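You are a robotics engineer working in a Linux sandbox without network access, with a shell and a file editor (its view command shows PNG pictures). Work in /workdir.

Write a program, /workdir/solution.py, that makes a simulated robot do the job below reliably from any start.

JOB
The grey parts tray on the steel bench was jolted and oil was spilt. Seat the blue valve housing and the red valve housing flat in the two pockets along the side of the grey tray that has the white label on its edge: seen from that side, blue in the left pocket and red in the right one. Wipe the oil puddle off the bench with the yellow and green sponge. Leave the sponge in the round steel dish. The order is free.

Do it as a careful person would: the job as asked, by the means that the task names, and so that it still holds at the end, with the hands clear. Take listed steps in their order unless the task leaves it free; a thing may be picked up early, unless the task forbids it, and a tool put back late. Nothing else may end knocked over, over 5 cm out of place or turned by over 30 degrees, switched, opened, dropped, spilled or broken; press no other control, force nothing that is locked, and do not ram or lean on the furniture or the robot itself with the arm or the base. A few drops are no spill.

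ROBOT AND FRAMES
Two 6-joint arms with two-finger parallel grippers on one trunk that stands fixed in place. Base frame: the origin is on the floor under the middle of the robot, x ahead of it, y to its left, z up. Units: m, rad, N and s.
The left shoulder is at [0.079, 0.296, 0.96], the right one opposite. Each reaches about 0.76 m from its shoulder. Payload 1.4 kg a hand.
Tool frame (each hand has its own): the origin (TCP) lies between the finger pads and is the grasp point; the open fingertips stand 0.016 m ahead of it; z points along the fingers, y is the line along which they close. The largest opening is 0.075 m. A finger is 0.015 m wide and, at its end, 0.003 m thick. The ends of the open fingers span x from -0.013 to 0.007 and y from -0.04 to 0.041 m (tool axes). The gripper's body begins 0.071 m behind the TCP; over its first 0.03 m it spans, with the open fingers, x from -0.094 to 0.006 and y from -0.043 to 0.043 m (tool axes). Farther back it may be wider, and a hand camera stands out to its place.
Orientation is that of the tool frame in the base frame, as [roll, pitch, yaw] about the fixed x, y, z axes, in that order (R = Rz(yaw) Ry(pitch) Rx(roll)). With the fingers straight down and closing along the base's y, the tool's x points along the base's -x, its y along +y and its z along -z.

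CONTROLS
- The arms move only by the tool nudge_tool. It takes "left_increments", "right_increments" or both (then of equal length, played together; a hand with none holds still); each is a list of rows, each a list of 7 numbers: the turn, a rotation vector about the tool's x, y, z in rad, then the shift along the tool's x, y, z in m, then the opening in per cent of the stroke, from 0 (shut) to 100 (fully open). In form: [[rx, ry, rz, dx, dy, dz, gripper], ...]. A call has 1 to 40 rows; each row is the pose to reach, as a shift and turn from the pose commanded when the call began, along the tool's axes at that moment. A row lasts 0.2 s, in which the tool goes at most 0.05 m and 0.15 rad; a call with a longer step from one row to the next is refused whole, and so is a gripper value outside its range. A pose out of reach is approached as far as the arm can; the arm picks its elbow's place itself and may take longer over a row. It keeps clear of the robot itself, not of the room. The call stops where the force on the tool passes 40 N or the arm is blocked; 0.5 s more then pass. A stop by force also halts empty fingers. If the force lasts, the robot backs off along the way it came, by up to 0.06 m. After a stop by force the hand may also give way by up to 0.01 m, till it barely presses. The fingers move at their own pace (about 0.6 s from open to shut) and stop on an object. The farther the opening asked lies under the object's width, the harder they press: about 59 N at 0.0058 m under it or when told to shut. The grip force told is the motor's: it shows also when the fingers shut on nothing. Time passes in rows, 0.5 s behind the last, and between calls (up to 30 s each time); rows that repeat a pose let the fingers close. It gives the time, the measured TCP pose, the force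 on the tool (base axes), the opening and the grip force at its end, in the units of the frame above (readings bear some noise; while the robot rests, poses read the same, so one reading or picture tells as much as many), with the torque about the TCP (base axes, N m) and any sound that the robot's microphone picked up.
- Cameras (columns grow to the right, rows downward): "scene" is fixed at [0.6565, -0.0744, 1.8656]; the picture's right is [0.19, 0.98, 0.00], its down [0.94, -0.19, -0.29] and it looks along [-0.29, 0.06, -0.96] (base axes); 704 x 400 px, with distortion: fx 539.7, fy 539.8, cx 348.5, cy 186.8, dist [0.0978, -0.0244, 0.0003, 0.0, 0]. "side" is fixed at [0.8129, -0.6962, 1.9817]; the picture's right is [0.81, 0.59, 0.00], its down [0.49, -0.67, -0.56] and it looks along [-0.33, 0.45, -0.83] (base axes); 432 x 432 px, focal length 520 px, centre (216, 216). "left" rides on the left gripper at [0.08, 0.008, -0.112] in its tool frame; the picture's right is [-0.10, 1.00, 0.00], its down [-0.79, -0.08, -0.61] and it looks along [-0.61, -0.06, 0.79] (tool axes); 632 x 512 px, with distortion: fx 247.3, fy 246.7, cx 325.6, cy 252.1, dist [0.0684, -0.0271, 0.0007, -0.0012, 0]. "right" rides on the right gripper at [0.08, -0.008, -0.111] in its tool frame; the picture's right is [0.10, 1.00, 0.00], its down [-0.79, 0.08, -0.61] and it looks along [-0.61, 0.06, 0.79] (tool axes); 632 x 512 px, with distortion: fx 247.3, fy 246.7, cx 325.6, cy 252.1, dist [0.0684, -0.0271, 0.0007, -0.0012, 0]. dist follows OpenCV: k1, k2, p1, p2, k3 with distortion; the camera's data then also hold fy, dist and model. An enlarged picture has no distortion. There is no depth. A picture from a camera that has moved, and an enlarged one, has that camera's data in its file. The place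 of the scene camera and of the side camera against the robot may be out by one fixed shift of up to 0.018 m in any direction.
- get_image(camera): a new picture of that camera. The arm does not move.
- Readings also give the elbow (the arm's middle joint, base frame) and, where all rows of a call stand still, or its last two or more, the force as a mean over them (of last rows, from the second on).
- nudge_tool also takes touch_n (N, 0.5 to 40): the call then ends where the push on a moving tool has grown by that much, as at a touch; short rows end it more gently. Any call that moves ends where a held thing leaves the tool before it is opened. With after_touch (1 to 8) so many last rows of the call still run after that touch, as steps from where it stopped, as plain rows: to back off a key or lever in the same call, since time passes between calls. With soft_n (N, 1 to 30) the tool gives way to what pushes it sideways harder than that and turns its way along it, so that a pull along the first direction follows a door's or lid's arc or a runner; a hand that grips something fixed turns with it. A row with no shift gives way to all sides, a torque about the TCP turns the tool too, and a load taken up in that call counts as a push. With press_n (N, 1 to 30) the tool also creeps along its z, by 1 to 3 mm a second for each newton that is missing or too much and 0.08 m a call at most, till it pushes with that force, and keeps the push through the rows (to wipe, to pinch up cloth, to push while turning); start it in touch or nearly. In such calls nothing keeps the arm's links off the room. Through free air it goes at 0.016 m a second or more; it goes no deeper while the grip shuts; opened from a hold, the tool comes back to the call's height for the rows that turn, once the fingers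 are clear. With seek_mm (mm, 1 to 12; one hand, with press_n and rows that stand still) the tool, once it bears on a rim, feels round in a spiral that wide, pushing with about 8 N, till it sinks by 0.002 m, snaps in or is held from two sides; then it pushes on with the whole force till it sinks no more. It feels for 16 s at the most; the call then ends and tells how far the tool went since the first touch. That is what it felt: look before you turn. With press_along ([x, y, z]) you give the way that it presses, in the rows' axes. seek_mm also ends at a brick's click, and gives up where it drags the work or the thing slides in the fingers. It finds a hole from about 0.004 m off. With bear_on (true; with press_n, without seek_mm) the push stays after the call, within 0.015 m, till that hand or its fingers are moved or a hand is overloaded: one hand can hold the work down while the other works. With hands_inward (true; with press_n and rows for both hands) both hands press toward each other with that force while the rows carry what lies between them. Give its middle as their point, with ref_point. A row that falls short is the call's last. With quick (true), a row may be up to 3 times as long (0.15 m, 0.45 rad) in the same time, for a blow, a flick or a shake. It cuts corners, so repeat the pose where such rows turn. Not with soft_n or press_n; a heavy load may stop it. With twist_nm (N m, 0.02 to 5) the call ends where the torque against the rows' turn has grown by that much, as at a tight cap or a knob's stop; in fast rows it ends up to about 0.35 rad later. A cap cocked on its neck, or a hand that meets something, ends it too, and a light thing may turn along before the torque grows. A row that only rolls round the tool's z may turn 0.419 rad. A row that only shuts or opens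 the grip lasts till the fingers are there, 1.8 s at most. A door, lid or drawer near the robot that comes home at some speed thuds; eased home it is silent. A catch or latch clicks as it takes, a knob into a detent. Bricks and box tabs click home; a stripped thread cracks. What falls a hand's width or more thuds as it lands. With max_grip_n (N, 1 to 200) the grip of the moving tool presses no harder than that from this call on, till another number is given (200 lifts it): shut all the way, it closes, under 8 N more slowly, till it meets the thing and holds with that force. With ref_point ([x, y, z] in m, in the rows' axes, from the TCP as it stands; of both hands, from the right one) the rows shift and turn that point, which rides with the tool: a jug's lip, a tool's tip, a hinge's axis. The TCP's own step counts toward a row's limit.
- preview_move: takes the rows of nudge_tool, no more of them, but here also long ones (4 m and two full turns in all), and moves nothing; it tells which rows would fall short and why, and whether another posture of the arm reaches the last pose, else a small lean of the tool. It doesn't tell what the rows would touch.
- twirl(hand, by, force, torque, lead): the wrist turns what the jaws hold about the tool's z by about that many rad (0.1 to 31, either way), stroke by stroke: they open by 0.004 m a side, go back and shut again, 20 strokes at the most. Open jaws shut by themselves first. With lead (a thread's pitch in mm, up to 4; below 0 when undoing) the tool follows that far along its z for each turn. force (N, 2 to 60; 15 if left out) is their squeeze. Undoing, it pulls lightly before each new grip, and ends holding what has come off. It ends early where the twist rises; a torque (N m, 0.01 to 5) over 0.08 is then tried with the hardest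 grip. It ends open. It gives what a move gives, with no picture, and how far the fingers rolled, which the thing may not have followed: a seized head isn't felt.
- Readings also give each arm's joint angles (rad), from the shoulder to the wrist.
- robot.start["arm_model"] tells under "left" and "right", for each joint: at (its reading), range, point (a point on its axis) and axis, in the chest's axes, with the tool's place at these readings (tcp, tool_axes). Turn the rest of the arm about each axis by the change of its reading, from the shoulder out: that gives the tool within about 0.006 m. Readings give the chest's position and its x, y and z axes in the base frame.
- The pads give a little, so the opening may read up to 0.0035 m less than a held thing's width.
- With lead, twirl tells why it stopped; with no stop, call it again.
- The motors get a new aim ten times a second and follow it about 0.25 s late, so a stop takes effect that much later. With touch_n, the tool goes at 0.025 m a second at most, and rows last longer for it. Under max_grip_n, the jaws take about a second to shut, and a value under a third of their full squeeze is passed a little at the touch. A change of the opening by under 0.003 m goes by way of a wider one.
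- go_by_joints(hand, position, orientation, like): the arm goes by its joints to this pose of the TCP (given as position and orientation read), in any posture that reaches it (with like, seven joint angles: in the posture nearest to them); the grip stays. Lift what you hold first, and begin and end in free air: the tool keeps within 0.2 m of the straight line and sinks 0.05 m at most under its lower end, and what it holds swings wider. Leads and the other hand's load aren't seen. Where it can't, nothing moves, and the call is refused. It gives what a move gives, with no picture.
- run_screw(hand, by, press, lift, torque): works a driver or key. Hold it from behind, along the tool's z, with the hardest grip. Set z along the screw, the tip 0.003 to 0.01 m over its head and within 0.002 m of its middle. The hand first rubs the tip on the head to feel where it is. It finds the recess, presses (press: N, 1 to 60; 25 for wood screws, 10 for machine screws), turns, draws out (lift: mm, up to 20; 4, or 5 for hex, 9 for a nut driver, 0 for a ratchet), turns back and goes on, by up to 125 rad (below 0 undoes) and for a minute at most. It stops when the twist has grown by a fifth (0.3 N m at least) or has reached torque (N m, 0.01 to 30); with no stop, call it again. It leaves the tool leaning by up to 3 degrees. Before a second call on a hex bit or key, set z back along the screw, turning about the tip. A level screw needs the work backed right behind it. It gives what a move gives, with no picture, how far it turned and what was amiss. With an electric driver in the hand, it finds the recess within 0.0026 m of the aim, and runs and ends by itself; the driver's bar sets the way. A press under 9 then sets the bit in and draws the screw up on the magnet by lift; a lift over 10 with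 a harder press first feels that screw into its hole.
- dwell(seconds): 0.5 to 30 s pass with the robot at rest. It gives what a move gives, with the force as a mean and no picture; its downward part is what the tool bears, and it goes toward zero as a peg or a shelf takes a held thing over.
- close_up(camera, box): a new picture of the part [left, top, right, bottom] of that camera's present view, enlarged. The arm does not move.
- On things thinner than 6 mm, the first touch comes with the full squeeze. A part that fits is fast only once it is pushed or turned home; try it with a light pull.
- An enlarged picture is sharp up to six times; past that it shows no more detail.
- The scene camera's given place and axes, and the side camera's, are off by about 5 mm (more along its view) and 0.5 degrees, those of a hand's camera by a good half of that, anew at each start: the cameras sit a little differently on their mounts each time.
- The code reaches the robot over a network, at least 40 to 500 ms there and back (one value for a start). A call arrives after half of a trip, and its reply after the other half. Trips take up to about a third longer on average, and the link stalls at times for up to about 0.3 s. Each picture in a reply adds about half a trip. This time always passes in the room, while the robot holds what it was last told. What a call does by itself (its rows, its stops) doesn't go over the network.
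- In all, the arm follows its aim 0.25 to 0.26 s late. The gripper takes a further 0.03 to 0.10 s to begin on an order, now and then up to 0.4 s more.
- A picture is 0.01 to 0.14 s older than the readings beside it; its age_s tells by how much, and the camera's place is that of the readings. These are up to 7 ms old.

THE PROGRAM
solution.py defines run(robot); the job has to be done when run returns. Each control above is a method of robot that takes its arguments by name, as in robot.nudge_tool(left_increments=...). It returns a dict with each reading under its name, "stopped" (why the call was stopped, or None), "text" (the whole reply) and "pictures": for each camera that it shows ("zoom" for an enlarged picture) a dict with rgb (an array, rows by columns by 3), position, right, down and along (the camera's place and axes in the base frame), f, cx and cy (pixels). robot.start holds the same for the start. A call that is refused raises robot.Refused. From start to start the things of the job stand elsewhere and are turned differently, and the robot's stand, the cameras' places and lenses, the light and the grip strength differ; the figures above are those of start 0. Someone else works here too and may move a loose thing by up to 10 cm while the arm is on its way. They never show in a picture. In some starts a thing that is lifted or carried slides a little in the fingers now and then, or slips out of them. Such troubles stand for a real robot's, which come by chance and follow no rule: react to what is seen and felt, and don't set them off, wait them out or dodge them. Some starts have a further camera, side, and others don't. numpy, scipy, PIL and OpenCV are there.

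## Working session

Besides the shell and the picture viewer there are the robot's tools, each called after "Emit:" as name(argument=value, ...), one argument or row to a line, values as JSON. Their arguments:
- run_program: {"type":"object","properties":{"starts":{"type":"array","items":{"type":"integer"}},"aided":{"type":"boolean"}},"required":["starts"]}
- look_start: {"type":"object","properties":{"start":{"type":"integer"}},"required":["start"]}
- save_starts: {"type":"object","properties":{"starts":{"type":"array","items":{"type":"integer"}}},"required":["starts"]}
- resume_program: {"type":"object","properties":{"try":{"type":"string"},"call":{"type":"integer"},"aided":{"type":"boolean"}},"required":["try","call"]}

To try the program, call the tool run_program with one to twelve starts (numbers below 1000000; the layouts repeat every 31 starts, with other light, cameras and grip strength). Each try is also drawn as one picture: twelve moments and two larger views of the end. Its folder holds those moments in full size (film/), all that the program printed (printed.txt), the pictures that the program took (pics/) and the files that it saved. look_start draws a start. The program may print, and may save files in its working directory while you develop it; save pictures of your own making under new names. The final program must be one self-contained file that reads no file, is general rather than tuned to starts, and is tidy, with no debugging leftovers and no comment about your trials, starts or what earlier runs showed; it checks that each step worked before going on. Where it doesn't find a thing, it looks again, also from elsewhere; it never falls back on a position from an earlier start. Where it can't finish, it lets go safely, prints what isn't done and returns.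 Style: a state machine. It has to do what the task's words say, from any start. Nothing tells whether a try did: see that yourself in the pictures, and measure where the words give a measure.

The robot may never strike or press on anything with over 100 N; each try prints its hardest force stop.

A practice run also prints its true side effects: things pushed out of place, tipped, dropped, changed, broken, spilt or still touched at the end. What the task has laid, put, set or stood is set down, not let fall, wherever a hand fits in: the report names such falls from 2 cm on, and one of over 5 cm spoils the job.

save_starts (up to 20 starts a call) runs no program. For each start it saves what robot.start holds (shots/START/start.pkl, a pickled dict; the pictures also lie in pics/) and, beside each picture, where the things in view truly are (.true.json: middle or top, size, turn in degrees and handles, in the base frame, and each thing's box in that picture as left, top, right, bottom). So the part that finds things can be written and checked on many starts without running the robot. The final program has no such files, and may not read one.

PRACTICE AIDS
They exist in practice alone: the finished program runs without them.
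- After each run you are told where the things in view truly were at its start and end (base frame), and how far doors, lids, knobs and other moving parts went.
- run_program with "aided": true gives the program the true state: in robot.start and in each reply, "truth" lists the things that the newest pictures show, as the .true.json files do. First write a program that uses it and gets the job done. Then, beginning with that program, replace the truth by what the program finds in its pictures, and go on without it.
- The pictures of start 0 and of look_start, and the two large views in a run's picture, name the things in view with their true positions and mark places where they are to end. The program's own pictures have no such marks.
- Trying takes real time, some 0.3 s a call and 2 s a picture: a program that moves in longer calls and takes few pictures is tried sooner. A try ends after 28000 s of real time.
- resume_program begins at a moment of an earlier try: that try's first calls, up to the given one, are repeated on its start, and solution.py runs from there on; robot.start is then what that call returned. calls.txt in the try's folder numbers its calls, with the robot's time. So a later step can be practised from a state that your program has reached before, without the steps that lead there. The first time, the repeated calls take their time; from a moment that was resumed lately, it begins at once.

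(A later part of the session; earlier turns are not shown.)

View /workdir/view/s204.png

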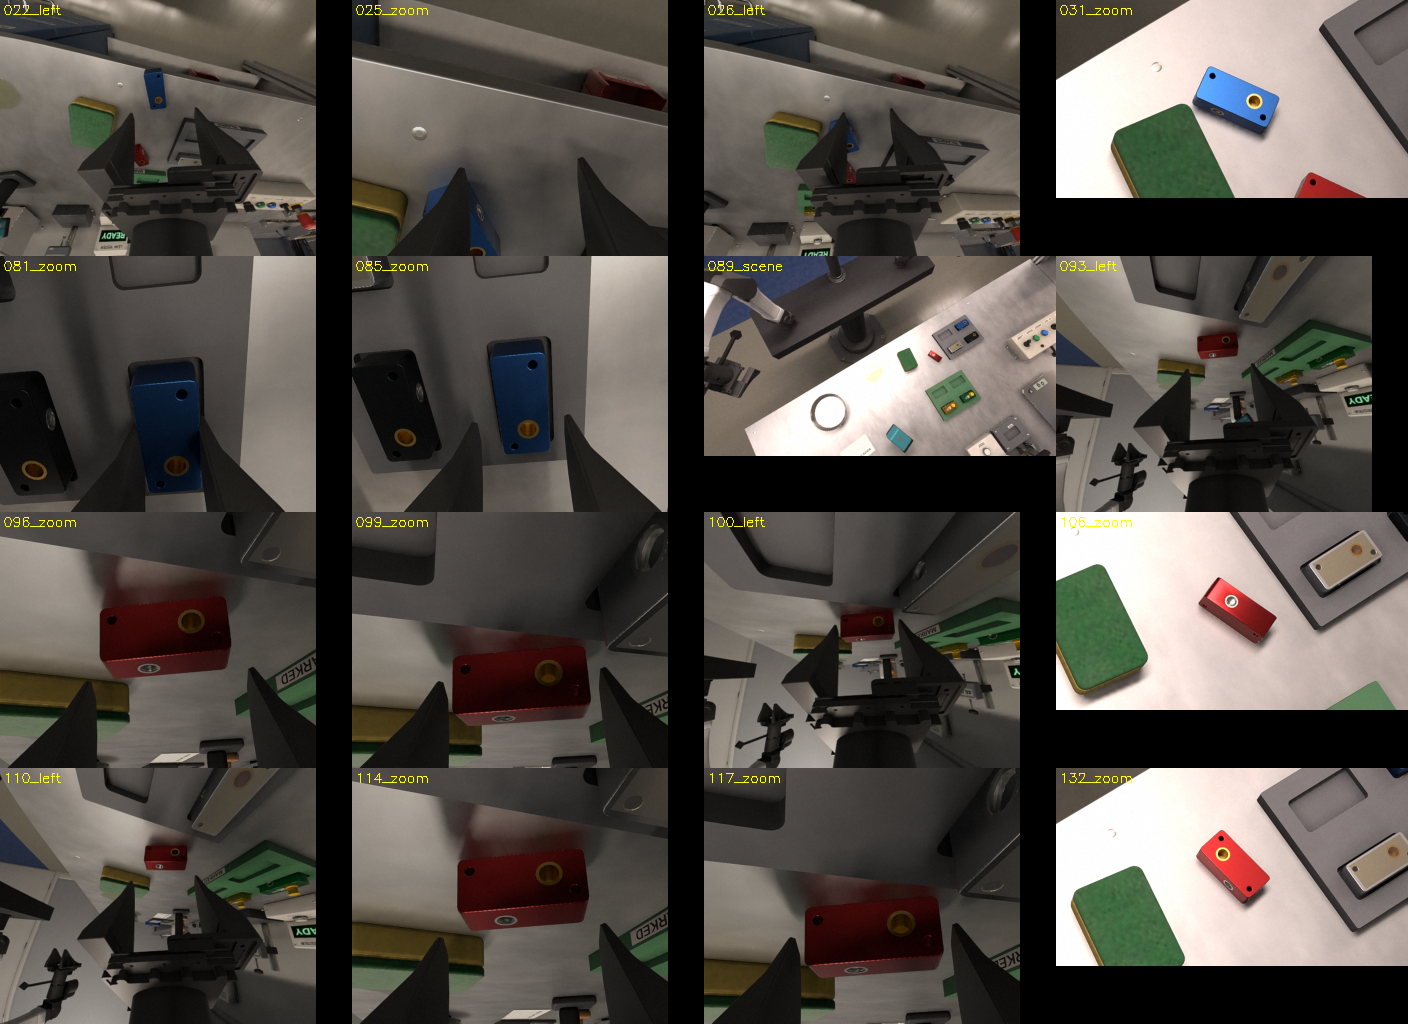

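```bash
cd /workdir && md5sum solution.py && wc -l solution.py && python3 -m py_compile solution.py && echo compiled && grep -nE "open\(|pickle|imread|imwrite|np\.load|np\.save|truth|TODO|DEBUG|debug|start [0-9]|trial|earlier run" solution.py; echo "--- imports"; grep -nE "^(import|from) " solution.py; echo "--- head"; sed -n 1,40p solution.py; echo "--- tail"; tail -n 70 solution.py
```

```text
0598d2d07bd05227aa5554e64e08df1c  solution.py
1744 solution.py
compiled
--- imports
7:from collections import Counter
8:from contextlib import suppress
9:from copy import copy
10:from dataclasses import dataclass, field, replace
11:from enum import Enum, auto
12:from functools import lru_cache
13:from itertools import product
14:from typing import Callable
16:import cv2
17:import numpy as np
18:from numpy.linalg import inv, norm
19:from scipy.spatial.transform import Rotation
--- head
"""Seat two valve housings in the grey tray, wipe up the oil and leave the sponge in the dish.

The fixed camera maps the bench. Each grasp and each set-down is then steered by the
camera of the hand that does it, by fitting the outline of the thing to the picture.
Poses are 4 x 4 matrices in the frame of that map; lengths are in m, angles in rad.
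"""
from collections import Counter
from contextlib import suppress
from copy import copy
from dataclasses import dataclass, field, replace
from enum import Enum, auto
from functools import lru_cache
from itertools import product
from typing import Callable

import cv2
import numpy as np
from numpy.linalg import inv, norm
from scipy.spatial.transform import Rotation

BENCH = 0.8
UP = np.array([0.0, 0.0, 1.0])
FINGERS_DOWN = np.diag([-1.0, 1.0, -1.0])
FULL_OPENING = 0.075
WORK_AREA = np.array([[0.24, -0.62], [0.76, 0.56]])


# ---------------------------------------------------------------- geometry

def rotation(vector):
    return cv2.Rodrigues(np.asarray(vector, float))[0]


def rotation_vector(matrix):
    return Rotation.from_matrix(matrix).as_rotvec()


def frame(position=(0, 0, 0), axes=np.eye(3)):
    pose = np.eye(4)
    pose[:3, :3], pose[:3, 3] = axes, position
--- tail
        first, last = (shifted(tool, -0.03 * tool[:3, 2] * (1, 1, 0)) for tool in map(hand.holding, ends))
        travel(hand, self.bench, raised(first, 0.015))
        hand.move(first, 0.005)
        hand.rub(last, 2)
        hand.move(raised(hand.pose, 0.025), 0.01, 0.004)

    def stow(self):
        """Set the sponge in the dish; if it hides too much of the dish from above, look from beside it."""
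        hand, bench = self.hand, self.bench
        in_dish = inv(bench[DISH]) @ self.best_for_load(self.goals(SPONGE))

        def at(height):
            return hand.holding(raised(bench[DISH] @ in_dish, height))

        travel(hand, bench, at(0.045))
        try:
            self.eyes.sight(hand, DISH, wide=True, support=0.83)
        except Setback:
            aside = hand.pose[:3, 1] * (1, 1, 0)
            travel(hand, bench, shifted(at(0.05), -0.085 * aside * np.sign(aside @ hand.pose[:3, 3])))
            self.eyes.sight(hand, DISH, wide=True)
        travel(hand, bench, at(0.04), 0.003)
        hand.move(at(0.006), 0.008, 0.003)
        hand.move(at(0), 0.004)
        self.let_go(0.06)
        return State.SURVEY if self.oil_left is None else State.CHECK_BENCH

    def check_bench(self):
        """Look at the puddle's place from nearby, where no glare hides oil."""
        hand, bench = self.hand, self.bench
        travel(hand, bench, vantage(bench.oil.mean(axis=0), 0.12), None)
        oil = self.eyes.oil_near(hand, bench.oil)
        self.bench_clean = len(oil) < 0.01 * len(bench.oil)
        self.oil_left = None if self.bench_clean else oil
        return State.SURVEY

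    def put_down(self):
        """Set the load on a free place of the bench, to be gripped anew."""
        hand = self.hand
        self.set_down(self.best_for_load(self.handy_places(hand.load, hand.load_pose)))
        return State.SURVEY

    def recover(self):
        """Free the hand, so that the bench can be mapped anew."""
        if self.hand.load is not None:
            return State.PUT_DOWN
        self.hand.move(raised(self.hand.pose, 0.05), 0.012)
        self.hand.forget_errors()
        if self.plan is not None:
            self.bench.forget(self.plan.shape)
        return State.SURVEY

    def finish(self):
        """Lower what is still held until it bears, let go, clear the hands and report."""
        hand = self.hand
        if hand.load is not None:
            with suppress(*self.troubles):
                hand.move(raised(hand.pose, BENCH - hand.load_pose[2, 3]), 0.004, touch_n=15)
        if hand.load is not None:
            with suppress(*self.troubles):
                self.let_go(0.05)
        for hand in self.hands:
            with suppress(*self.troubles):
                self.park(hand)
        left = [words for _, words in self.undone()]
        print('Not done: ' + '; '.join(left) if left else 'The job is done.')


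def run(robot):
    Job(robot).run()
```

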